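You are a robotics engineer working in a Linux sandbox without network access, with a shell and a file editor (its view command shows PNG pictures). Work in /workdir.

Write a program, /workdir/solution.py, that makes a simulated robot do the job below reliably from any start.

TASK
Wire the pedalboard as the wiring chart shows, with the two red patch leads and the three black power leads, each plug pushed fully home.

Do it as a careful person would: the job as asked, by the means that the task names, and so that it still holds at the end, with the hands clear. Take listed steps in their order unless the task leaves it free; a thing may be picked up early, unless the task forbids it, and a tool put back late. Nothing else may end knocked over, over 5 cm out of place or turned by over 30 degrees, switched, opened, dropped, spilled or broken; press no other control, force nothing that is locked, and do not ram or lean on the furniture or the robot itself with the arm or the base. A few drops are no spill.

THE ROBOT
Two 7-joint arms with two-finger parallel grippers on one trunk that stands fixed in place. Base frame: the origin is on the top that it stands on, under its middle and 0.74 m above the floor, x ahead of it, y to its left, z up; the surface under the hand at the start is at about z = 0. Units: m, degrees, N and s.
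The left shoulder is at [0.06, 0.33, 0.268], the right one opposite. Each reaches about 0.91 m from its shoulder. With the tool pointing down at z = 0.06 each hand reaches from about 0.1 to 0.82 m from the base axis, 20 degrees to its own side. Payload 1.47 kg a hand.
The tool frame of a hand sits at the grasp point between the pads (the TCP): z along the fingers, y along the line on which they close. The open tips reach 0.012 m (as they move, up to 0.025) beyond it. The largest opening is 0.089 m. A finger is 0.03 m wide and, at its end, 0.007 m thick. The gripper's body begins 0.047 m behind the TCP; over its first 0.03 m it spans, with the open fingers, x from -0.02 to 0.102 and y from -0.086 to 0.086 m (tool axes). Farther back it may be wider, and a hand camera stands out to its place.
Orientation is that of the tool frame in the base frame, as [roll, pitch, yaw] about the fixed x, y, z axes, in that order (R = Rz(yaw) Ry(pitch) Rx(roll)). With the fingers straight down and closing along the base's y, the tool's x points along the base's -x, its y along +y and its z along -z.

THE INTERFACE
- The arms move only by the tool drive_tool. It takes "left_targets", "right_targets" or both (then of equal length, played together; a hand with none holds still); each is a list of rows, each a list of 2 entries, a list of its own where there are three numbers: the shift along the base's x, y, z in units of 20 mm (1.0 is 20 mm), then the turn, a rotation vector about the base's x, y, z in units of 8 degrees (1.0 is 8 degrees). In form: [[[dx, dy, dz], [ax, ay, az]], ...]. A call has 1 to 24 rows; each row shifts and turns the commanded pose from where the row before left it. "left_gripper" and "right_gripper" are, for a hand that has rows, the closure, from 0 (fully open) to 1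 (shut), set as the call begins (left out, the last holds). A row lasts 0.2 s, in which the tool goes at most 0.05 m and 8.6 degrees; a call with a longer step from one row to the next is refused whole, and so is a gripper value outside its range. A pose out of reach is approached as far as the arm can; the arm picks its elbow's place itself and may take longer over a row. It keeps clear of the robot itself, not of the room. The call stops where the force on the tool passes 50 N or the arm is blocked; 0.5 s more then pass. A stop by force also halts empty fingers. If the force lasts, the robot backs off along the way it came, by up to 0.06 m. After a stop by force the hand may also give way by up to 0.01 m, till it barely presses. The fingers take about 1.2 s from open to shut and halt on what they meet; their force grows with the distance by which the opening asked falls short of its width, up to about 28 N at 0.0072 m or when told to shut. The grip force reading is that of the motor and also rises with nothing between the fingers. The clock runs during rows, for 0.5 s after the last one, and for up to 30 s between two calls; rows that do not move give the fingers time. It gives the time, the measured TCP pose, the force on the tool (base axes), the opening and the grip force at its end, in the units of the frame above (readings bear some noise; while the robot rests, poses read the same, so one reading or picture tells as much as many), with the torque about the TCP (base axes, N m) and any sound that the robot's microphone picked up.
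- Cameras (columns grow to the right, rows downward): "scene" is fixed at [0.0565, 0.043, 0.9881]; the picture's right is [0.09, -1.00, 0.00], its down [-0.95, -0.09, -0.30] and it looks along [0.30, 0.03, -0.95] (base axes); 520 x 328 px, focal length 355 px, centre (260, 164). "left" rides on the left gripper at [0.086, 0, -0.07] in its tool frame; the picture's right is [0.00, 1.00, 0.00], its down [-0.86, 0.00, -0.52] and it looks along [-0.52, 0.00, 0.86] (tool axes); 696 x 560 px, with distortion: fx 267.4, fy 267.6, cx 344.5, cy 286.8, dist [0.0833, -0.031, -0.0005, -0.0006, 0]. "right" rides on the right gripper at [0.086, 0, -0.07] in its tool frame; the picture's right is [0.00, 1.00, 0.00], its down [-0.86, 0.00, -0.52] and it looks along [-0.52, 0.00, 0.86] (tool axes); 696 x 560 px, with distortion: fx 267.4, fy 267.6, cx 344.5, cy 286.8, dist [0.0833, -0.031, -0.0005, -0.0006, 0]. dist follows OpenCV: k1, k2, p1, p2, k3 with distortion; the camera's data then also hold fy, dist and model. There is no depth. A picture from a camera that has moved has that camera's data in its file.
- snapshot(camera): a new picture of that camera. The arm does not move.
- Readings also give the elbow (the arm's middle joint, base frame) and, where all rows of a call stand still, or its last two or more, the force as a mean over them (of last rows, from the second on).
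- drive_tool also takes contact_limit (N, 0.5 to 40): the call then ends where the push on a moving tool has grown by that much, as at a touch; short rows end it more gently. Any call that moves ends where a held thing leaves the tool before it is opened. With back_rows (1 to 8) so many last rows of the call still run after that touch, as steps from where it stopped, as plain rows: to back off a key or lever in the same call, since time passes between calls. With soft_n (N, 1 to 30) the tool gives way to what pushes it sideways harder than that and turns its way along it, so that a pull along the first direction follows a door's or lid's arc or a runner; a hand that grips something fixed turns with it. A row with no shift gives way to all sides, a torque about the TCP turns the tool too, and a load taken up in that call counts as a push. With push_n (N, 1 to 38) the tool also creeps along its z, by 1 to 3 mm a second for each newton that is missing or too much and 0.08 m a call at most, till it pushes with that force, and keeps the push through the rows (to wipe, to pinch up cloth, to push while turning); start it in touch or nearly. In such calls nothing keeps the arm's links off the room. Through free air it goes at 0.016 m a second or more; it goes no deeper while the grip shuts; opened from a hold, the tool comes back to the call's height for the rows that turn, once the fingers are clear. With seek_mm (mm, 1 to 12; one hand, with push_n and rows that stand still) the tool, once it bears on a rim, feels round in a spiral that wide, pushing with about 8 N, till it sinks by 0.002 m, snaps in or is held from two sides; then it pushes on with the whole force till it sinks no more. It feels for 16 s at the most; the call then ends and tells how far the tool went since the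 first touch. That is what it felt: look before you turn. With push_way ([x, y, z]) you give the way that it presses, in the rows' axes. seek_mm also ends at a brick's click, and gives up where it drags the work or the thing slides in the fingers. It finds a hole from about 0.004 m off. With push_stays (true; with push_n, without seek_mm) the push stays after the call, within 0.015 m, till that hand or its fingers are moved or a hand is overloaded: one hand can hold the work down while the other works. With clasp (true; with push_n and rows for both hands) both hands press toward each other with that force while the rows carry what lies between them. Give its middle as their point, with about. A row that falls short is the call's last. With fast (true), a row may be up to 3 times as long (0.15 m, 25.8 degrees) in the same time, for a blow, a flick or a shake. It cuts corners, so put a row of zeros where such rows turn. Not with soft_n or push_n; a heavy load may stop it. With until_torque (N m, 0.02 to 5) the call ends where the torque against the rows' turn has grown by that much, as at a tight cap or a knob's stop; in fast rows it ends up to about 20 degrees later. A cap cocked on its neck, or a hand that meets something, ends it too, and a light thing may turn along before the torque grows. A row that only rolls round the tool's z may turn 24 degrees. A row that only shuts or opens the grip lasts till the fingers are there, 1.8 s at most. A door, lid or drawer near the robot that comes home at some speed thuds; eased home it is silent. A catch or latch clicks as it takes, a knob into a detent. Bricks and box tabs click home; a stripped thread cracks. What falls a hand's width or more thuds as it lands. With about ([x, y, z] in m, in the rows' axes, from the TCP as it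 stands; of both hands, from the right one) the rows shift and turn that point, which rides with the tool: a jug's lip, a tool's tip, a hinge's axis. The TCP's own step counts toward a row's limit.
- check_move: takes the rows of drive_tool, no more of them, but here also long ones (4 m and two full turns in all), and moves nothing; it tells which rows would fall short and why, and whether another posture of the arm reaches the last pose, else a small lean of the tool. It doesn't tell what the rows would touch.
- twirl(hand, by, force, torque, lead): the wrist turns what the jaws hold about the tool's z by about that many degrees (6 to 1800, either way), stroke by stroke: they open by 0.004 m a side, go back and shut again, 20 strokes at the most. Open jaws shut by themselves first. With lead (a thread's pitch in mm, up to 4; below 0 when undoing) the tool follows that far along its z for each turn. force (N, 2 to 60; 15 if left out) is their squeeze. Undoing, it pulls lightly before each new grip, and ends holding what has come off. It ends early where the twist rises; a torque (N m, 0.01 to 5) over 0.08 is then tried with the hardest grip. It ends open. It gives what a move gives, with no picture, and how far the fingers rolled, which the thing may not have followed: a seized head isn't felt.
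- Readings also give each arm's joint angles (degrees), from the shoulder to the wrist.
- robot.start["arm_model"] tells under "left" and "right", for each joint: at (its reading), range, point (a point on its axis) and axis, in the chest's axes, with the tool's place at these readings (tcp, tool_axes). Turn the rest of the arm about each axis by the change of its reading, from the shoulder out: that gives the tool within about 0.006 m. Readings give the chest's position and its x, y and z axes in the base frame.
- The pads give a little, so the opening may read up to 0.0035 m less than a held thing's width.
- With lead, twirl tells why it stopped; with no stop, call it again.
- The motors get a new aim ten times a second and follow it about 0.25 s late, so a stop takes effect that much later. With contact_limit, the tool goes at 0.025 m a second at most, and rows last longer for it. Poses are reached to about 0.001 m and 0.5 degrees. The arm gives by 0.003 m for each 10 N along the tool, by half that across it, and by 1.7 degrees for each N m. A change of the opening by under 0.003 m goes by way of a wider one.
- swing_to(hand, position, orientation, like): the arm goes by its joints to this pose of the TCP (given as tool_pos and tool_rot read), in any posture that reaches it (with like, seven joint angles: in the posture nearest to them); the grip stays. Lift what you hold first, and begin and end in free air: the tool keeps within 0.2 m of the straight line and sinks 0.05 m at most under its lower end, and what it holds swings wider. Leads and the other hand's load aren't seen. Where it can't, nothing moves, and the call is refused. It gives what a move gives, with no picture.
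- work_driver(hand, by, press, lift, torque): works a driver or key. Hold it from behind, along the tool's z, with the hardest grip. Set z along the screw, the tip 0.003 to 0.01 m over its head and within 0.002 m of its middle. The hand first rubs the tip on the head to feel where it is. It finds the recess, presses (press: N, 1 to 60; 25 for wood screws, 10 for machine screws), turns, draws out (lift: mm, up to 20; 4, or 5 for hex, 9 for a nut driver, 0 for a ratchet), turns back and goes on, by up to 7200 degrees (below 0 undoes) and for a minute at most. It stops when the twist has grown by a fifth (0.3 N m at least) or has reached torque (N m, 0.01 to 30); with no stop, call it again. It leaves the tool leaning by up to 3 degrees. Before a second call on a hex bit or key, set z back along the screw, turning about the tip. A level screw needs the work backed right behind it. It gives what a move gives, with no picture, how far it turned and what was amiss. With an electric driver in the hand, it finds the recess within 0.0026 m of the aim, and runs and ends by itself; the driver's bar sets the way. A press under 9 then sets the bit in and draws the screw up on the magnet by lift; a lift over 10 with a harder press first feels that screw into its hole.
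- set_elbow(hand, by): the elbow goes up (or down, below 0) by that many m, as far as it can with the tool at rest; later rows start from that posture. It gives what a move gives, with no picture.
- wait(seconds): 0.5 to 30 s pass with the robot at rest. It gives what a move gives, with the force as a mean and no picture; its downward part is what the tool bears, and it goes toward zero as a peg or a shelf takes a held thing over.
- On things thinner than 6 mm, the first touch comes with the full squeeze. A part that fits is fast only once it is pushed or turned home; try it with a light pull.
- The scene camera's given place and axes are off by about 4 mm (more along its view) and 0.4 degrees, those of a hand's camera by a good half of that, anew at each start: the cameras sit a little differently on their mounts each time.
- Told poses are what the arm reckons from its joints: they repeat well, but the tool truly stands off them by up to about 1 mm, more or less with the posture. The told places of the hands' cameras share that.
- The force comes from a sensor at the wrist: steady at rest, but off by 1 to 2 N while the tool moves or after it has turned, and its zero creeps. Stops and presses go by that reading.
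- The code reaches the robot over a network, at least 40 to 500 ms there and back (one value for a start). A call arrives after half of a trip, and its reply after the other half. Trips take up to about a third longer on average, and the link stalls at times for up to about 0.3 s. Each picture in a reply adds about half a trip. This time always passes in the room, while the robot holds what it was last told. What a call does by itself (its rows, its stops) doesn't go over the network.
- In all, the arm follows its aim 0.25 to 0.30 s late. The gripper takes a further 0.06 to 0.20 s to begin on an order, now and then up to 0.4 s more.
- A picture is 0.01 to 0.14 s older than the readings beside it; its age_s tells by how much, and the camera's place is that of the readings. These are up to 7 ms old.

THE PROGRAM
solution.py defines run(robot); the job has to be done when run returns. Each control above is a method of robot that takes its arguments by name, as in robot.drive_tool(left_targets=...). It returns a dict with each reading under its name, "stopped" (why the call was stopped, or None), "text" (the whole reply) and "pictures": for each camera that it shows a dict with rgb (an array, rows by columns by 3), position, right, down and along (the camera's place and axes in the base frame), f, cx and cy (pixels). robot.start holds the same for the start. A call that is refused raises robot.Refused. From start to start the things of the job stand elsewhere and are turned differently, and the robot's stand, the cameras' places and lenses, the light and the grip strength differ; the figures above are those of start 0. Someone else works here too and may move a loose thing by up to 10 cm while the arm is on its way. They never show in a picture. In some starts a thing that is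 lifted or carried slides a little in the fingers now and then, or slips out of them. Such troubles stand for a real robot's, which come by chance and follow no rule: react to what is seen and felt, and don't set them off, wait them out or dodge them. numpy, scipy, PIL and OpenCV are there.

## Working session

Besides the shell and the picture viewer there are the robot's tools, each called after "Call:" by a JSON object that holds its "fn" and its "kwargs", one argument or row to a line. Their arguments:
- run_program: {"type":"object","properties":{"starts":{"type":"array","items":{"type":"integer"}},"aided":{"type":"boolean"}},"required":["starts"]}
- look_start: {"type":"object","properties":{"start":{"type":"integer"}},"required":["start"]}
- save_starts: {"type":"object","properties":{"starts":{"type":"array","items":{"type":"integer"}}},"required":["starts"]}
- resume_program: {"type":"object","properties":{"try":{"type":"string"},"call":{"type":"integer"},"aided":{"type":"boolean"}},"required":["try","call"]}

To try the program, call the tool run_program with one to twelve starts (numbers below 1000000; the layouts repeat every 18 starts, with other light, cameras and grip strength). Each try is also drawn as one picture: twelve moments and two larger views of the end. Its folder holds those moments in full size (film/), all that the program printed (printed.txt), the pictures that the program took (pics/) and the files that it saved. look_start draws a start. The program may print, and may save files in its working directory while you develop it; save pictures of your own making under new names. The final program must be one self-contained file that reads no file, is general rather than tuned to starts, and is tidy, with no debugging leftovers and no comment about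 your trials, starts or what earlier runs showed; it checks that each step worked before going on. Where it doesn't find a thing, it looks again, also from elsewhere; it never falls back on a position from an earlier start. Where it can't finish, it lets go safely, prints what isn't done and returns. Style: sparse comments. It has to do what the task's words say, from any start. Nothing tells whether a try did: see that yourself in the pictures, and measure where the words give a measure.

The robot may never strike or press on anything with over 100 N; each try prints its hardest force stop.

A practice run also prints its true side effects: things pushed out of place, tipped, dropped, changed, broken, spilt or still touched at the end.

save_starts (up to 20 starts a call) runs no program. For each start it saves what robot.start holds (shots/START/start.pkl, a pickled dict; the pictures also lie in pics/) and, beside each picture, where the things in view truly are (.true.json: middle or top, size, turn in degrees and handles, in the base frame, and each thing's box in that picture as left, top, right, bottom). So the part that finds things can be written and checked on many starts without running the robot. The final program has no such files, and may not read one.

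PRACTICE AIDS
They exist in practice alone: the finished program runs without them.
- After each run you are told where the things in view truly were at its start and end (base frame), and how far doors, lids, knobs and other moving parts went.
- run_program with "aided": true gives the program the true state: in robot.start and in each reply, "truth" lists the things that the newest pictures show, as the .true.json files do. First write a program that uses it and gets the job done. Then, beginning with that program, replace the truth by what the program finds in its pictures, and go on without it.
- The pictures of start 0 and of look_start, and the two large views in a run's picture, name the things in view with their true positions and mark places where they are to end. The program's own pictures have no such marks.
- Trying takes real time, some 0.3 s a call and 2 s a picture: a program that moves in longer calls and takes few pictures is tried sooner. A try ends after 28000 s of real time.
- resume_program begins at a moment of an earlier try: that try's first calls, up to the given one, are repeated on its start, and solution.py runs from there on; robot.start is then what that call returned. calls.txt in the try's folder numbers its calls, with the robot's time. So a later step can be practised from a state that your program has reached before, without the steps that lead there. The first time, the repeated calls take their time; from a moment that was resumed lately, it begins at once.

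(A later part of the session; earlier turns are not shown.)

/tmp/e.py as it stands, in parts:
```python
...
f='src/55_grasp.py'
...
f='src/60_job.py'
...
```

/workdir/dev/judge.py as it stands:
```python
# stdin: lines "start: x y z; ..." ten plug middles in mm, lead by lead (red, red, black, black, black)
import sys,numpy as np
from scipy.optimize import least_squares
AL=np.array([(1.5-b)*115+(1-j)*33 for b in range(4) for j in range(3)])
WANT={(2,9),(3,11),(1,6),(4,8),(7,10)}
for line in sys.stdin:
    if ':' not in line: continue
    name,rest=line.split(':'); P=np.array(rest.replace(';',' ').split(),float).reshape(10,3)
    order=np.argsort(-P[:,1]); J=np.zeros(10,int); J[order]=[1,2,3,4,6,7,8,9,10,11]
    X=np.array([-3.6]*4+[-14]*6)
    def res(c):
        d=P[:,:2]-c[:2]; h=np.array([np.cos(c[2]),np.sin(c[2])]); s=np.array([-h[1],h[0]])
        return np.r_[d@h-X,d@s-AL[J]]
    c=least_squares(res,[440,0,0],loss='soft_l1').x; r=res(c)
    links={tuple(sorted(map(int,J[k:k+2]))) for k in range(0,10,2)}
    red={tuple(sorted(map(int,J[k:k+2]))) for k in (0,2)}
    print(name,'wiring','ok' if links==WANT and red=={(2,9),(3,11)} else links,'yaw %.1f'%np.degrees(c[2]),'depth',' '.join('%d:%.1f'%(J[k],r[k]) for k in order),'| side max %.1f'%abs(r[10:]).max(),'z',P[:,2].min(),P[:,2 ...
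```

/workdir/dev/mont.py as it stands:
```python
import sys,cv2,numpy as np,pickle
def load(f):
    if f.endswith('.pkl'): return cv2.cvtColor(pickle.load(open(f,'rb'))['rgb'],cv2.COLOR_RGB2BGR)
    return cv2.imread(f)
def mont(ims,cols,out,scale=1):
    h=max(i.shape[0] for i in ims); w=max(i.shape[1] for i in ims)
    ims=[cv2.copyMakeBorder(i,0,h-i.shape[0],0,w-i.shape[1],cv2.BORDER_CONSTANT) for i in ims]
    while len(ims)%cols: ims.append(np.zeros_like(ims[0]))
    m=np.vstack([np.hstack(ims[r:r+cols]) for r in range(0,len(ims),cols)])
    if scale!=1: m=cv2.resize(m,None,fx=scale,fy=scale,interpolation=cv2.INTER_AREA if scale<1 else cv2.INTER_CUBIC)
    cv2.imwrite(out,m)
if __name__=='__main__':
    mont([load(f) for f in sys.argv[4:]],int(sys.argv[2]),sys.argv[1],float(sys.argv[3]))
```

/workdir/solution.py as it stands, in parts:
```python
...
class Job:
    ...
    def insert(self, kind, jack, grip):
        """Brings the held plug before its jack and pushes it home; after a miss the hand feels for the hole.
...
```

Call:
{"fn": "run_program", "kwargs": {
  "starts": [3006,3008,3010,3014,3016,3017,3027,3029,3030,3031,3036,3039]
}}

```text
start 3006: the program ran to its end; ended at 738 s after 389 calls; force stops 0; side effects: none; picture: runs/045_start3006/film.png
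truly, at the start (base frame, m): red patch lead middle [0.338, 0.01, 0.003]; patch plug middle [0.338, 0.252, 0.007], turned 7.0 degrees; patch plug middle [0.338, -0.232, 0.007], turned 174.0 degrees; red patch lead middle [0.24, 0.107, 0.003]; patch plug middle [0.21, 0.347, 0.007], turned 17.0 degrees; patch plug middle [0.268, -0.133, 0.007], turned 172.0 degrees; black power lead middle [0.367, 0.033, 0.002]; power plug middle [0.369, 0.22, 0.005], turned 179.0 degrees; power plug middle [0.365, -0.154, 0.005], turned 0.0 degrees; black power lead middle [0.297, -0.014, 0.002]; power plug middle [0.292, 0.173, 0.005], turned -179.0 degrees; power plug middle [0.303, -0.201, 0.005], turned 2.0 degrees; black power lead middle [0.196, -0.007, 0.002]; power plug middle [0.165, 0.177, 0.005], turned -171.0 degrees; power plug middle [0.23, -0.191, 0.005], turned 11.0 degrees; pedalboard middle [0.487, 0.014, 0.039], turned -96.0 degrees
truly, at the end (base frame, m): red patch lead middle [0.322, 0.03, 0.017]; patch plug middle [0.445, 0.157, 0.034], turned -93.0 degrees; patch plug middle [0.42, -0.119, 0.034], turned 103.0 degrees; red patch lead middle [0.321, -0.027, 0.019]; patch plug middle [0.441, 0.109, 0.034], turned -94.0 degrees; patch plug middle [0.414, -0.185, 0.034], turned -100.0 degrees; black power lead middle [0.327, 0.01, 0.015]; power plug middle [0.428, 0.077, 0.034], turned -94.0 degrees; power plug middle [0.414, -0.07, 0.034], turned -97.0 degrees; black power lead middle [0.341, 0.096, 0.019]; power plug middle [0.438, 0.191, 0.034], turned -93.0 degrees; power plug middle [0.42, -0.004, 0.034], turned 174.0 degrees; black power lead middle [0.315, -0.089, 0.02]; power plug middle [0.417, -0.037, 0.034], turned -134.0 degrees; power plug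 middle [0.407, -0.151, 0.034], turned 85.0 degrees
Trying again: a finger came down on something

start 3008: the program ran to its end; ended at 638 s after 393 calls; force stops 0; side effects: none; picture: runs/045_start3008/film.png
truly, at the start (base frame, m): red patch lead middle [0.33, 0.001, 0.004]; patch plug middle [0.343, 0.243, 0.007], turned 177.0 degrees; patch plug middle [0.318, -0.24, 0.007], turned -3.0 degrees; red patch lead middle [0.255, -0.012, 0.003]; patch plug middle [0.265, 0.229, 0.007], turned 8.0 degrees; patch plug middle [0.243, -0.254, 0.007], turned 163.0 degrees; black power lead middle [0.382, -0.06, 0.002]; power plug middle [0.402, 0.126, 0.005], turned 173.0 degrees; power plug middle [0.361, -0.245, 0.005], turned -6.0 degrees; black power lead middle [0.34, 0.062, 0.002]; power plug middle [0.376, 0.244, 0.005], turned -7.0 degrees; power plug middle [0.289, -0.117, 0.005], turned 167.0 degrees; black power lead middle [0.222, -0.039, 0.002]; power plug middle [0.241, 0.147, 0.005], turned 174.0 degrees; power plug middle [0.206, -0.225, 0.005], turned -5.0 degrees; pedalboard middle [0.504, -0.002, 0.039], turned -89.0 degrees
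truly, at the end (base frame, m): red patch lead middle [0.339, -0.007, 0.016]; patch plug middle [0.444, 0.133, 0.034], turned 11.0 degrees; patch plug middle [0.457, -0.144, 0.034], turned -88.0 degrees; red patch lead middle [0.346, -0.067, 0.019]; patch plug middle [0.446, 0.084, 0.034], turned 49.0 degrees; patch plug middle [0.46, -0.21, 0.034], turned -88.0 degrees; black power lead middle [0.347, -0.028, 0.015]; power plug middle [0.437, 0.051, 0.034], turned -84.0 degrees; power plug middle [0.444, -0.096, 0.034], turned -88.0 degrees; black power lead middle [0.348, 0.062, 0.02]; power plug middle [0.432, 0.166, 0.034], turned -56.0 degrees; power plug middle [0.441, -0.03, 0.034], turned -88.0 degrees; black power lead middle [0.347, -0.126, 0.02]; power plug middle [0.443, -0.063, 0.034], turned 92.0 degrees; power plug middle [0.448, -0.177, 0.034], turned -90.0 degrees

start 3010: the program ran to its end; ended at 610 s after 397 calls; force stops 0; side effects: none; picture: runs/045_start3010/film.png
truly, at the start (base frame, m): red patch lead middle [0.342, 0.005, 0.003]; patch plug middle [0.339, 0.247, 0.007], turned 9.0 degrees; patch plug middle [0.344, -0.237, 0.007], turned 173.0 degrees; red patch lead middle [0.266, -0.079, 0.003]; patch plug middle [0.267, 0.163, 0.007], turned 10.0 degrees; patch plug middle [0.262, -0.321, 0.007], turned 165.0 degrees; black power lead middle [0.374, 0.01, 0.002]; power plug middle [0.374, 0.197, 0.005], turned 179.0 degrees; power plug middle [0.374, -0.177, 0.005], turned 1.0 degrees; black power lead middle [0.301, 0.114, 0.002]; power plug middle [0.281, 0.3, 0.005], turned -174.0 degrees; power plug middle [0.321, -0.071, 0.005], turned 7.0 degrees; black power lead middle [0.216, -0.061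, 0.002]; power plug middle [0.205, 0.125, 0.005], turned -177.0 degrees; power plug middle [0.23, -0.247, 0.005], turned 4.0 degrees; pedalboard middle [0.482, -0.016, 0.039], turned -85.0 degrees
truly, at the end (base frame, m): red patch lead middle [0.322, -0.035, 0.016]; patch plug middle [0.414, 0.114, 0.034], turned -78.0 degrees; patch plug middle [0.452, -0.161, 0.034], turned -83.0 degrees; red patch lead middle [0.334, -0.094, 0.019]; patch plug middle [0.421, 0.065, 0.034], turned -77.0 degrees; patch plug middle [0.461, -0.227, 0.034], turned -84.0 degrees; black power lead middle [0.332, -0.054, 0.016]; power plug middle [0.415, 0.031, 0.034], turned -80.0 degrees; power plug middle [0.435, -0.114, 0.034], turned 101.0 degrees; black power lead middle [0.326, 0.034, 0.015]; power plug middle [0.399, 0.145, 0.034], turned -81.0 degrees; power plug middle [0.426, -0.049, 0.034], turned 100.0 degrees; black power lead middle [0.342, -0.153, 0.02]; power plug middle [0.431, -0.081, 0.034], turned 101.0 degrees; power plug middle [0.446, -0.195, 0.034], turned -86.0 degrees

start 3014: the program ran to its end; ended at 659 s after 391 calls; force stops 0; side effects: none; picture: runs/045_start3014/film.png
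truly, at the start (base frame, m): red patch lead middle [0.356, -0.109, 0.003]; patch plug middle [0.337, 0.133, 0.007], turned 12.0 degrees; patch plug middle [0.375, -0.35, 0.007], turned 177.0 degrees; red patch lead middle [0.26, 0.062, 0.003]; patch plug middle [0.246, 0.303, 0.007], turned 13.0 degrees; patch plug middle [0.273, -0.18, 0.007], turned 169.0 degrees; black power lead middle [0.373, 0.003, 0.002]; power plug middle [0.372, 0.189, 0.005], turned 179.0 degrees; power plug middle [0.374, -0.184, 0.005], turned 3.0 degrees; black power lead middle [0.299, -0.024, 0.002]; power plug middle [0.286, 0.162, 0.005], turned -176.0 degrees; power plug middle [0.313, -0.21, 0.005], turned 5.0 degrees; black power lead middle [0.186, -0.006, 0.002]; power plug middle [0.23, 0.175, 0.005], turned 166.0 degrees; power plug middle [0.145, -0.188, 0.005], turned -13.0 degrees; pedalboard middle [0.484, 0.056, 0.039], turned -95.0 degrees
truly, at the end (base frame, m): red patch lead middle [0.318, 0.019, 0.015]; patch plug middle [0.443, 0.153, 0.034], turned -96.0 degrees; patch plug middle [0.406, -0.14, 0.034], turned 85.0 degrees; red patch lead middle [0.32, 0.071, 0.016]; patch plug middle [0.449, 0.201, 0.034], turned -91.0 degrees; patch plug middle [0.414, -0.074, 0.034], turned 84.0 degrees; black power lead middle [0.311, -0.032, 0.017]; power plug middle [0.414, 0.008, 0.034], turned 80.0 degrees; power plug middle [0.4, -0.106, 0.034], turned 84.0 degrees; black power lead middle [0.326, 0.05, 0.019]; power plug middle [0.429, 0.121, 0.034], turned -96.0 degrees; power plug middle [0.41, -0.025, 0.034], turned 85.0 degrees; black power lead middle [0.342, 0.146, 0.021]; power plug middle [0.443, 0.235, 0.034], turned 87.0 degrees; power plug middle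 [0.418, 0.041, 0.034], turned 46.0 degrees

start 3016: the program ran to its end; ended at 798 s after 406 calls; force stops 0; side effects: none; picture: runs/045_start3016/film.png
truly, at the start (base frame, m): red patch lead middle [0.369, -0.128, 0.004]; patch plug middle [0.345, 0.112, 0.007], turned -175.0 degrees; patch plug middle [0.403, -0.368, 0.007], turned 7.0 degrees; red patch lead middle [0.291, -0.015, 0.004]; patch plug middle [0.268, 0.224, 0.007], turned -179.0 degrees; patch plug middle [0.311, -0.255, 0.007], turned 6.0 degrees; black power lead middle [0.377, -0.014, 0.002]; power plug middle [0.381, 0.173, 0.005], turned 177.0 degrees; power plug middle [0.368, -0.201, 0.005], turned -1.0 degrees; black power lead middle [0.281, 0.127, 0.002]; power plug middle [0.275, 0.313, 0.005], turned -178.0 degrees; power plug middle [0.285, -0.059, 0.005], turned 4.0 degrees; black power lead middle [0.219, 0.003, 0.002]; power plug middle [0.194, 0.188, 0.005], turned -172.0 degrees; power plug middle [0.247, -0.182, 0.005], turned 9.0 degrees; pedalboard middle [0.496, 0.045, 0.039], turned -90.0 degrees
truly, at the end (base frame, m): red patch lead middle [0.344, -0.017, 0.012]; patch plug middle [0.437, 0.133, 0.034], turned 91.0 degrees; patch plug middle [0.442, -0.162, 0.034], turned -90.0 degrees; red patch lead middle [0.327, 0.041, 0.018]; patch plug middle [0.436, 0.182, 0.034], turned -91.0 degrees; patch plug middle [0.441, -0.095, 0.034], turned -89.0 degrees; black power lead middle [0.358, -0.033, 0.02]; power plug middle [0.429, -0.014, 0.034], turned 96.0 degrees; power plug middle [0.431, -0.128, 0.034], turned -90.0 degrees; black power lead middle [0.339, 0.112, 0.022]; power plug middle [0.426, 0.215, 0.034], turned -85.0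 degrees; power plug middle [0.429, 0.019, 0.034], turned 95.0 degrees; black power lead middle [0.333, 0.024, 0.02]; power plug middle [0.428, 0.1, 0.034], turned -94.0 degrees; power plug middle [0.43, -0.047, 0.034], turned 92.0 degrees

start 3017: the program ran to its end; ended at 632 s after 400 calls; force stops 0; side effects: none; picture: runs/045_start3017/film.png
truly, at the start (base frame, m): red patch lead middle [0.324, -0.018, 0.003]; patch plug middle [0.337, 0.224, 0.007], turned 4.0 degrees; patch plug middle [0.31, -0.259, 0.007], turned 170.0 degrees; red patch lead middle [0.234, 0.086, 0.003]; patch plug middle [0.196, 0.325, 0.007], turned 19.0 degrees; patch plug middle [0.269, -0.153, 0.007], turned 174.0 degrees; black power lead middle [0.397, 0.086, 0.002]; power plug middle [0.403, 0.272, 0.005], turned 177.0 degrees; power plug middle [0.39, -0.101, 0.005], turned -1.0 degrees; black power lead middle [0.407, -0.088, 0.003]; power plug middle [0.388, 0.098, 0.006], turned -160.0 degrees; power plug middle [0.422, -0.274, 0.005], turned 4.0 degrees; black power lead middle [0.24, -0.048, 0.002]; power plug middle [0.208, 0.136, 0.005], turned -170.0 degrees; power plug middle [0.275, -0.232, 0.005], turned 11.0 degrees; cream control knob middle [0.458, 0.378, 0.01], turned -90.0 degrees
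truly, at the end (base frame, m): red patch lead middle [0.339, -0.004, 0.015]; patch plug middle [0.446, 0.143, 0.034], turned -86.0 degrees; patch plug middle [0.448, -0.152, 0.034], turned -91.0 degrees; red patch lead middle [0.335, 0.051, 0.017]; patch plug middle [0.446, 0.192, 0.034], turned -89.0 degrees; patch plug middle [0.447, -0.086, 0.034], turned -91.0 degrees; black power lead middle [0.348, 0.122, 0.016]; power plug middle [0.435, 0.225, 0.034], turned -88.0 degrees; power plug middle [0.436, 0.029, 0.034], turned -91.0 degrees; black power lead middle [0.353, 0.021, 0.024]; power plug middle [0.436, 0.11, 0.034], turned -167.0 degrees; power plug middle [0.437, -0.037, 0.034], turned 95.0 degrees; black power lead middle [0.339, -0.064, 0.018]; power plug middle [0.436, -0.004, 0.034], turned -84.0 degrees; power plug middle [0.437, -0.119, 0.034], turned 93.0 degrees

start 3027: the program ran to its end; ended at 645 s after 387 calls; force stops 0; side effects: none; picture: runs/045_start3027/film.png
truly, at the start (base frame, m): red patch lead middle [0.346, -0.011, 0.003]; patch plug middle [0.34, 0.231, 0.007], turned 9.0 degrees; patch plug middle [0.351, -0.253, 0.007], turned 175.0 degrees; red patch lead middle [0.266, -0.087, 0.004]; patch plug middle [0.158, 0.12, 0.007], turned 37.0 degrees; patch plug middle [0.297, -0.324, 0.007], turned -177.0 degrees; black power lead middle [0.386, -0.089, 0.002]; power plug middle [0.364, 0.096, 0.005], turned -174.0 degrees; power plug middle [0.407, -0.275, 0.005], turned 7.0 degrees; black power lead middle [0.276, 0.086, 0.002]; power plug middle [0.24, 0.269, 0.005], turned -169.0 degrees; power plug middle [0.31, -0.098, 0.005], turned 11.0 degrees; black power lead middle [0.218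, -0.016, 0.002]; power plug middle [0.218, 0.171, 0.005], turned -180.0 degrees; power plug middle [0.222, -0.203, 0.005], turned 1.0 degrees; pedalboard middle [0.495, 0.025, 0.039], turned -87.0 degrees
truly, at the end (base frame, m): red patch lead middle [0.33, 0.011, 0.016]; patch plug middle [0.429, 0.158, 0.034], turned 93.0 degrees; patch plug middle [0.454, -0.119, 0.034], turned -87.0 degrees; red patch lead middle [0.34, -0.047, 0.018]; patch plug middle [0.434, 0.109, 0.034], turned 95.0 degrees; patch plug middle [0.46, -0.185, 0.034], turned 99.0 degrees; black power lead middle [0.341, -0.01, 0.015]; power plug middle [0.426, 0.075, 0.034], turned -85.0 degrees; power plug middle [0.44, -0.071, 0.034], turned 98.0 degrees; black power lead middle [0.338, 0.079, 0.018]; power plug middle [0.416, 0.19, 0.034], turned -81.0 degrees; power plug middle [0.434, -0.005, 0.034], turned 98.0 degrees; black power lead middle [0.344, -0.106, 0.02]; power plug middle [0.437, -0.038, 0.034], turned 108.0 degrees; power plug middle [0.447, -0.153, 0.034], turned -83.0 degrees

start 3029: the program ran to its end; ended at 634 s after 402 calls; force stops 0; side effects: none; picture: runs/045_start3029/film.png
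truly, at the start (base frame, m): red patch lead middle [0.352, 0.055, 0.003]; patch plug middle [0.361, 0.297, 0.007], turned -175.0 degrees; patch plug middle [0.34, -0.187, 0.007], turned -2.0 degrees; red patch lead middle [0.307, -0.072, 0.003]; patch plug middle [0.268, 0.167, 0.007], turned 24.0 degrees; patch plug middle [0.344, -0.311, 0.007], turned 168.0 degrees; black power lead middle [0.301, -0.017, 0.005]; power plug middle [0.143, 0.02, 0.006], turned 94.0 degrees; power plug middle [0.375, -0.164, 0.005], turned -178.0 degrees; black power lead middle [0.325, 0.126, 0.002]; power plug middle [0.329, 0.313, 0.005], turned 178.0 degrees; power plug middle [0.322, -0.061, 0.005], turned -1.0 degrees; black power lead middle [0.216, 0.041, 0.002]; power plug middle [0.222, 0.228, 0.005], turned 178.0 degrees; power plug middle [0.214, -0.145, 0.005], turned -1.0 degrees; pedalboard middle [0.498, -0.007, 0.039], turned -93.0 degrees
truly, at the end (base frame, m): red patch lead middle [0.338, 0.011, 0.015]; patch plug middle [0.447, 0.134, 0.034], turned 77.0 degrees; patch plug middle [0.439, -0.144, 0.034], turned -92.0 degrees; red patch lead middle [0.336, -0.053, 0.016]; patch plug middle [0.446, 0.085, 0.034], turned -88.0 degrees; patch plug middle [0.437, -0.21, 0.034], turned 91.0 degrees; black power lead middle [0.348, 0.074, 0.019]; power plug middle [0.438, 0.167, 0.034], turned -89.0 degrees; power plug middle [0.432, -0.029, 0.034], turned -95.0 degrees; black power lead middle [0.346, -0.004, 0.022]; power plug middle [0.435, 0.052, 0.034], turned 90.0 degrees; power plug middle [0.43, -0.095, 0.034], turned 88.0 degrees; black power lead middle [0.331, -0.12, 0.023]; power plug middle [0.431, -0.061, 0.034], turned 135.0 degrees; power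 plug middle [0.428, -0.176, 0.034], turned 89.0 degrees
Trying again: the right hand didn't get there: stopped in row 14 (right hand): the force on the tool changed by as much as was asked; the commanded pose now lies on the row's line, as far along as the tool got
Trying again: the plug isn't held

start 3030: the program ran to its end; ended at 680 s after 392 calls; force stops 0; side effects: none; picture: runs/045_start3030/film.png
truly, at the start (base frame, m): red patch lead middle [0.38, -0.109, 0.003]; patch plug middle [0.328, 0.127, 0.007], turned 23.0 degrees; patch plug middle [0.432, -0.345, 0.007], turned -176.0 degrees; red patch lead middle [0.285, 0.057, 0.003]; patch plug middle [0.294, 0.299, 0.007], turned 8.0 degrees; patch plug middle [0.274, -0.185, 0.007], turned 163.0 degrees; black power lead middle [0.399, 0.02, 0.003]; power plug middle [0.395, 0.206, 0.005], turned 0.0 degrees; power plug middle [0.386, -0.165, 0.006], turned -168.0 degrees; black power lead middle [0.374, 0.097, 0.003]; power plug middle [0.337, 0.28, 0.005], turned -171.0 degrees; power plug middle [0.423, -0.083, 0.006], turned 9.0 degrees; black power lead middle [0.221, -0.043, 0.002]; power plug middle [0.208, 0.143, 0.005], turned -176.0 degrees; power plug middle [0.237, -0.229, 0.005], turned 5.0 degrees; cream control knob middle [0.398, 0.378, 0.01], turned -90.0 degrees
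truly, at the end (base frame, m): red patch lead middle [0.342, -0.077, 0.014]; patch plug middle [0.44, 0.076, 0.034], turned 80.0 degrees; patch plug middle [0.443, -0.219, 0.034], turned -104.0 degrees; red patch lead middle [0.343, -0.041, 0.022]; patch plug middle [0.439, 0.125, 0.034], turned 88.0 degrees; patch plug middle [0.442, -0.153, 0.034], turned -109.0 degrees; black power lead middle [0.352, 0.049, 0.014]; power plug middle [0.429, 0.158, 0.034], turned 89.0 degrees; power plug middle [0.431, -0.038, 0.034], turned 101.0 degrees; black power lead middle [0.365, -0.079, 0.026]; power plug middle [0.431, -0.071, 0.034], turned -91.0 degrees; power plug middle [0.432, -0.186, 0.034], turned 89.0 degrees; black power lead middle [0.337, -0.039, 0.016]; power plug middle [0.43, 0.043, 0.034], turned -87.0 degrees; power plug middle [0.431, -0.104, 0.034], turned 92.0 degrees
Trying again: the right hand didn't get there: stopped in row 16 (right hand): the force on the tool changed by as much as was asked; the commanded pose now lies on the row's line, as far along as the tool got

start 3031: the program ran to its end; ended at 664 s after 386 calls; force stops 0; side effects: none; picture: runs/045_start3031/film.png
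truly, at the start (base frame, m): red patch lead middle [0.337, 0.01, 0.004]; patch plug middle [0.339, 0.252, 0.007], turned 179.0 degrees; patch plug middle [0.339, -0.232, 0.007], turned 1.0 degrees; red patch lead middle [0.24, -0.064, 0.003]; patch plug middle [0.194, 0.173, 0.007], turned 156.0 degrees; patch plug middle [0.288, -0.301, 0.007], turned 19.0 degrees; black power lead middle [0.351, 0.033, 0.004]; power plug middle [0.369, 0.217, 0.005], turned 179.0 degrees; power plug middle [0.289, -0.14, 0.005], turned -31.0 degrees; black power lead middle [0.331, -0.049, 0.002]; power plug middle [0.289, 0.132, 0.005], turned 5.0 degrees; power plug middle [0.386, -0.228, 0.005], turned -167.0 degrees; black power lead middle [0.261, 0.052, 0.003]; power plug middle [0.283, 0.238, 0.005], turned -6.0 degrees; power plug middle [0.212, -0.126, 0.006], turned 158.0 degrees; pedalboard middle [0.485, 0.068, 0.039], turned -94.0 degrees
truly, at the end (base frame, m): red patch lead middle [0.323, 0.027, 0.016]; patch plug middle [0.442, 0.163, 0.034], turned -94.0 degrees; patch plug middle [0.416, -0.13, 0.034], turned -95.0 degrees; red patch lead middle [0.323, 0.081, 0.02]; patch plug middle [0.447, 0.212, 0.034], turned -101.0 degrees; patch plug middle [0.422, -0.065, 0.034], turned 86.0 degrees; black power lead middle [0.333, 0.055, 0.019]; power plug middle [0.429, 0.131, 0.034], turned 85.0 degrees; power plug middle [0.416, -0.015, 0.034], turned 85.0 degrees; black power lead middle [0.327, -0.043, 0.02]; power plug middle [0.419, 0.018, 0.034], turned -95.0 degrees; power plug middle [0.408, -0.097, 0.034], turned -100.0 degrees; black power lead middle [0.341, 0.153, 0.02]; power plug middle [0.44, 0.245, 0.034], turned -94.0 degrees; power plug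 middle [0.422, 0.051, 0.034], turned -96.0 degrees

start 3036: the program ran to its end; ended at 938 s after 538 calls; force stops 0; side effects: none; picture: runs/045_start3036/film.png
truly, at the start (base frame, m): red patch lead middle [0.263, 0.08, 0.003]; patch plug middle [0.438, 0.247, 0.007], turned -38.0 degrees; patch plug middle [0.087, -0.086, 0.007], turned 126.0 degrees; red patch lead middle [0.29, 0.191, 0.003]; patch plug middle [0.461, 0.362, 0.007], turned -35.0 degrees; patch plug middle [0.117, 0.021, 0.007], turned 120.0 degrees; black power lead middle [0.327, 0.078, 0.002]; power plug middle [0.456, 0.213, 0.005], turned 136.0 degrees; power plug middle [0.198, -0.057, 0.005], turned -43.0 degrees; black power lead middle [0.325, 0.173, 0.002]; power plug middle [0.456, 0.307, 0.005], turned 135.0 degrees; power plug middle [0.196, 0.039, 0.005], turned -44.0 degrees; black power lead middle [0.238, 0.248, 0.002]; power plug middle [0.353, 0.395, 0.005], turned 142.0 degrees; power plug middle [0.125, 0.099, 0.005], turned -37.0 degrees; wiring chart middle [0.558, -0.097, 0.191], turned -133.0 degrees
truly, at the end (base frame, m): red patch lead middle [0.286, 0.117, 0.016]; patch plug middle [0.459, 0.145, 0.034], turned -125.0 degrees; patch plug middle [0.275, -0.063, 0.034], turned -134.0 degrees; red patch lead middle [0.249, 0.07, 0.018]; patch plug middle [0.427, 0.108, 0.034], turned -130.0 degrees; patch plug middle [0.232, -0.113, 0.034], turned -135.0 degrees; black power lead middle [0.336, 0.141, 0.018]; power plug middle [0.473, 0.176, 0.034], turned -131.0 degrees; power plug middle [0.344, 0.03, 0.034], turned -135.0 degrees; black power lead middle [0.277, 0.095, 0.015]; power plug middle [0.397, 0.09, 0.034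], turned 46.0 degrees; power plug middle [0.3, -0.02, 0.034], turned -136.0 degrees; black power lead middle [0.206, 0.021, 0.019]; power plug middle [0.322, 0.005, 0.034], turned 47.0 degrees; power plug middle [0.246, -0.08, 0.034], turned 9.0 degrees
Trying again: the right hand didn't get there: stopped in row 6 (right hand): the force on the tool changed by as much as was asked; the commanded pose now lies on the row's line, as far along as the tool got
Trying again: the right hand didn't get there: stopped in row 9 (right hand): the force on the tool changed by as much as was asked; the commanded pose now lies on the row's line, as far along as the tool got

start 3039: the program ran to its end; ended at 821 s after 450 calls; force stops 0; side effects: none; picture: runs/045_start3039/film.png
truly, at the start (base frame, m): red patch lead middle [0.361, 0.051, 0.003]; patch plug middle [0.387, 0.292, 0.007], turned 174.0 degrees; patch plug middle [0.339, -0.189, 0.007], turned -5.0 degrees; red patch lead middle [0.241, -0.027, 0.003]; patch plug middle [0.268, 0.213, 0.007], turned 4.0 degrees; patch plug middle [0.212, -0.268, 0.007], turned 159.0 degrees; black power lead middle [0.386, 0.0, 0.023]; power plug middle [0.477, 0.13, 0.069], turned 119.0 degrees; power plug middle [0.381, -0.175, 0.005], turned 3.0 degrees; black power lead middle [0.298, 0.067, 0.002]; power plug middle [0.31, 0.254, 0.005], turned 176.0 degrees; power plug middle [0.287, -0.119, 0.005], turned -3.0 degrees; black power lead middle [0.201, 0.024, 0.002]; power plug middle [0.207, 0.21, 0.005], turned 178.0 degrees; power plug middle [0.199, -0.163, 0.005], turned -1.0 degrees; pedalboard middle [0.485, 0.013, 0.039], turned -91.0 degrees
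truly, at the end (base frame, m): red patch lead middle [0.317, 0.012, 0.016]; patch plug middle [0.426, 0.151, 0.034], turned -84.0 degrees; patch plug middle [0.43, -0.127, 0.034], turned -92.0 degrees; red patch lead middle [0.322, -0.046, 0.019]; patch plug middle [0.427, 0.102, 0.034], turned 63.0 degrees; patch plug middle [0.431, -0.193, 0.034], turned -93.0 degrees; black power lead middle [0.322, -0.103, 0.021]; power plug middle [0.419, -0.045, 0.034], turned -90.0 degrees; power plug middle [0.42, -0.16, 0.034], turned -89.0 degrees; black power lead middle [0.324, -0.008, 0.015]; power plug middle [0.417, 0.069, 0.034], turned -66.0 degrees; power plug middle [0.419, -0.078, 0.034], turned 94.0 degrees; black power lead middle [0.328, 0.081, 0.023]; power plug middle [0.415, 0.184, 0.034], turned -98.0 degrees; power plug middle [0.418, -0.013, 0.034], turned 94.0 degrees
Trying again: the right hand didn't get there: stopped in row 11 (right hand): the force on the tool changed by as much as was asked; the commanded pose now lies on the row's line, as far along as the tool got
Trying again: a finger came down on something
```

```bash
cd /workdir && python dev/judge.py <<E
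3006: 445 157 34;420 -119 34;441 109 34;414 -185 34;428 77 34;414 -70 34;438 191 34;420 -4 34;417 -37 34;407 -151 34
3008: 444 133 34;457 -144 34;446 84 34;460 -210 34;437 51 34;444 -96 34;432 166 34;441 -30 34;443 -63 34;448 -177 34
3010: 414 114 34;452 -161 34;421 65 34;461 -227 34;415 31 34;435 -114 34;399 145 34;426 -49 34;431 -81 34;446 -195 34
3014: 443 153 34;406 -140 34;449 201 34;414 -74 34;414 8 34;400 -106 34;429 121 34;410 -25 34;443 235 34;418 41 34
3016: 437 133 34;442 -162 34;436 182 34;441 -95 34;429 -14 34;431 -128 34;426 215 34;429 19 34;428 100 34;430 -47 34
3017: 446 143 34;448 -152 34;446 192 34;447 -86 34;435 225 34;436 29 34;436 110 34;437 -37 34;436 -4 34;437 -119 34
3027: 429 158 34;454 -119 34;434 109 34;460 -185 34;426 75 34;440 -71 34;416 190 34;434 -5 34;437 -38 34;447 -153 34
3029: 447 134 34;439 -144 34;446 85 34;437 -210 34;438 167 34;432 -29 34;435 52 34;430 -95 34;431 -61 34;428 -176 34
3030: 440 76 34;443 -219 34;439 125 34;442 -153 34;429 158 34;431 -38 34;431 -71 34;432 -186 34;430 43 34;431 -104 34
3031: 442 163 34;416 -130 34;447 212 34;422 -65 34;429 131 34;416 -15 34;419 18 34;408 -97 34;440 245 34;422 51 34
3036: 459 145 34;275 -63 34;427 108 34;232 -113 34;473 176 34;344 30 34;397 90 34;300 -20 34;322 5 34;246 -80 34
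3039: 426 151 34;430 -127 34;427 102 34;431 -193 34;419 -45 34;420 -160 34;417 69 34;419 -78 34;415 184 34;418 -13 34
E
md5sum solution.py dev/solution_v12.py runs/045_start3039/solution.py; grep -nE "note\(|open\(|truth|#" solution.py; cat runs/04[45]_*/printed.txt | cut -c1-60 | sort | uniq -c
python - <<'E'
import glob,sys
sys.path.insert(0,'dev')
from mont import *
ims=[cv2.imread(sorted(glob.glob(f'runs/{r}/pics/*.png'),key=lambda f:int(f.split('/')[-1].split('_')[0]))[k]) for r in ('044_start3061','045_start3030','045_start3036') for k in (-3,-1)]
mont(ims,2,'v/a.png',0.9)
E
rm -rf dev/__pycache__
```

```text
3006 wiring ok yaw -5.2 depth 1:0.0 2:-0.3 3:0.1 4:0.5 6:-0.1 7:-0.1 8:-0.1 9:-0.1 10:0.3 11:-0.1 | side max 1.1 z 34.0 34.0
3008 wiring ok yaw 2.7 depth 1:0.1 2:0.2 3:-0.1 4:-0.3 6:-0.1 7:0.3 8:-0.2 9:0.1 10:-0.0 11:0.0 | side max 1.1 z 34.0 34.0
3010 wiring ok yaw 7.9 depth 1:-0.3 2:-0.0 3:0.2 4:-0.0 6:-0.0 7:0.5 8:-0.0 9:0.0 10:-0.2 11:-0.1 | side max 1.2 z 34.0 34.0
3014 wiring ok yaw -7.2 depth 1:0.1 2:-0.1 3:-0.0 4:0.5 6:-0.3 7:-0.2 8:0.0 9:-0.3 10:0.3 11:0.1 | side max 0.9 z 34.0 34.0
3016 wiring ok yaw 0.9 depth 1:0.3 2:-0.6 3:-0.4 4:0.5 6:0.2 7:-0.3 8:0.2 9:0.0 10:-0.1 11:-0.0 | side max 1.3 z 34.0 34.0
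3017 wiring ok yaw 0.3 depth 1:-0.2 2:0.3 3:-0.0 4:0.2 6:-0.2 7:-0.4 8:0.4 9:-0.3 10:-0.1 11:0.4 | side max 0.7 z 34.0 34.0
3027 wiring ok yaw 5.2 depth 1:-0.0 2:-0.3 3:0.2 4:-0.4 6:0.4 7:0.4 8:0.4 9:-0.4 10:0.0 11:-0.3 | side max 0.9 z 34.0 34.0
3029 wiring ok yaw -1.7 depth 1:0.1 2:-0.4 3:0.1 4:0.5 6:-0.1 7:-0.1 8:-0.1 9:-0.1 10:0.3 11:-0.1 | side max 1.1 z 34.0 34.0
3030 wiring ok yaw 0.5 depth 1:0.2 2:-0.5 3:0.0 4:0.1 6:0.3 7:0.0 8:-0.3 9:-0.2 10:-0.1 11:0.2 | side max 0.7 z 34.0 34.0
3031 wiring ok yaw -5.2 depth 1:0.4 2:-0.0 3:-0.5 4:-0.2 6:0.1 7:0.1 8:0.1 9:0.2 10:-0.4 11:0.1 | side max 1.4 z 34.0 34.0
3036 wiring ok yaw -401.5 depth 1:0.0 2:-0.3 3:0.2 4:0.0 6:0.1 7:0.2 8:0.2 9:-0.4 10:-0.5 11:0.5 | side max 1.5 z 34.0 34.0
3039 wiring ok yaw 0.8 depth 1:-0.2 2:-0.1 3:0.2 4:0.1 6:-0.1 7:0.5 8:0.0 9:-0.1 10:-0.2 11:-0.0 | side max 0.6 z 34.0 34.0
093cc5955ecb5f89c5c86ae2d53b06ac  solution.py
093cc5955ecb5f89c5c86ae2d53b06ac  dev/solution_v12.py
093cc5955ecb5f89c5c86ae2d53b06ac  runs/045_start3039/solution.py
31:# Takes a colour, relative to the table's, apart into wood, red and grey.
459:    # The pin is paler than the strain relief, which tells the ends apart where cables lie at both.
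798:            # The robot swings a tightly folded elbow round by itself; beside the board there is no room for that.
871:            # Under load the hand gives way while its command stands; a free hand's command goes on from near where it is.
898:# A finger and its links: how far they stand out from its pad, and how high above its tip.
1168:    # Moving
1225:    # Looking
1326:    # Planning
1398:    # Handling
1531:        # Fingers that slid into place may have pushed the plug ahead of them.
1544:                # The plug has slid or is cocked in the fingers: take it anew.
      2 Trying again: a finger came down on something
      1 Trying again: the left hand didn't get there: stopped in row
      1 Trying again: the plug isn't held
      5 Trying again: the right hand didn't get there: stopped in ro
```

View /workdir/v/a.png

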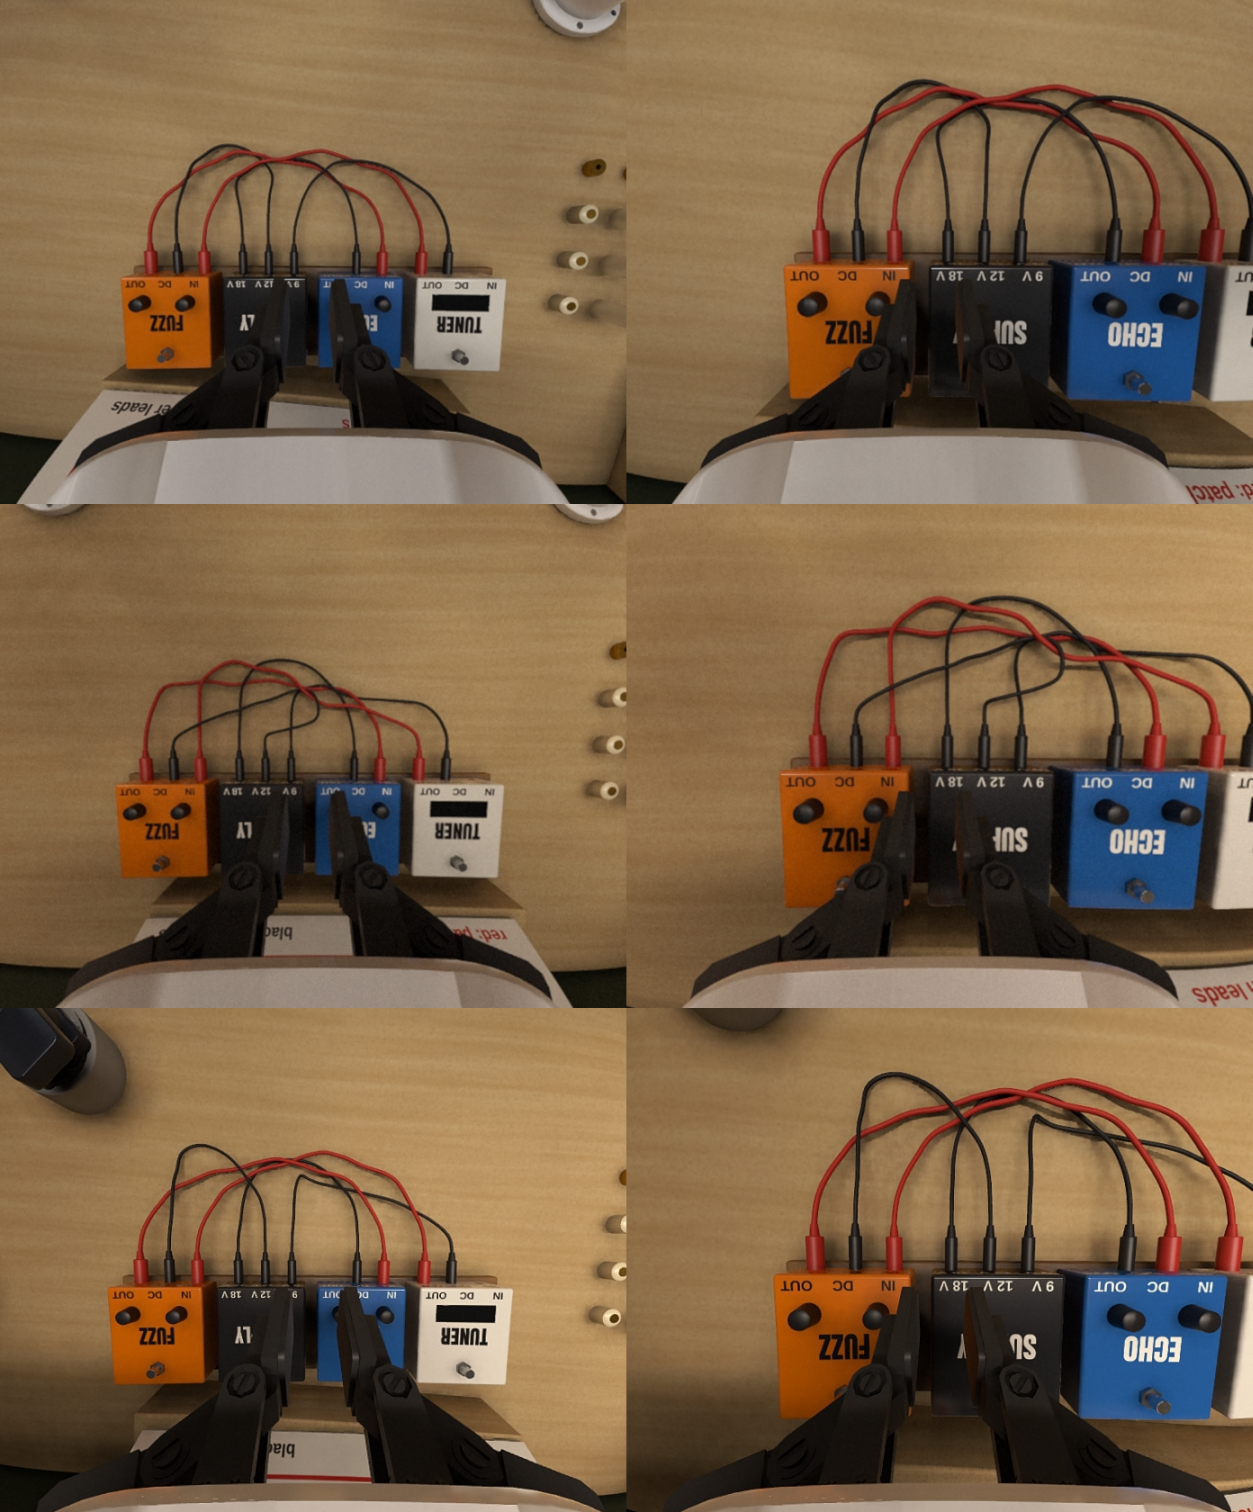

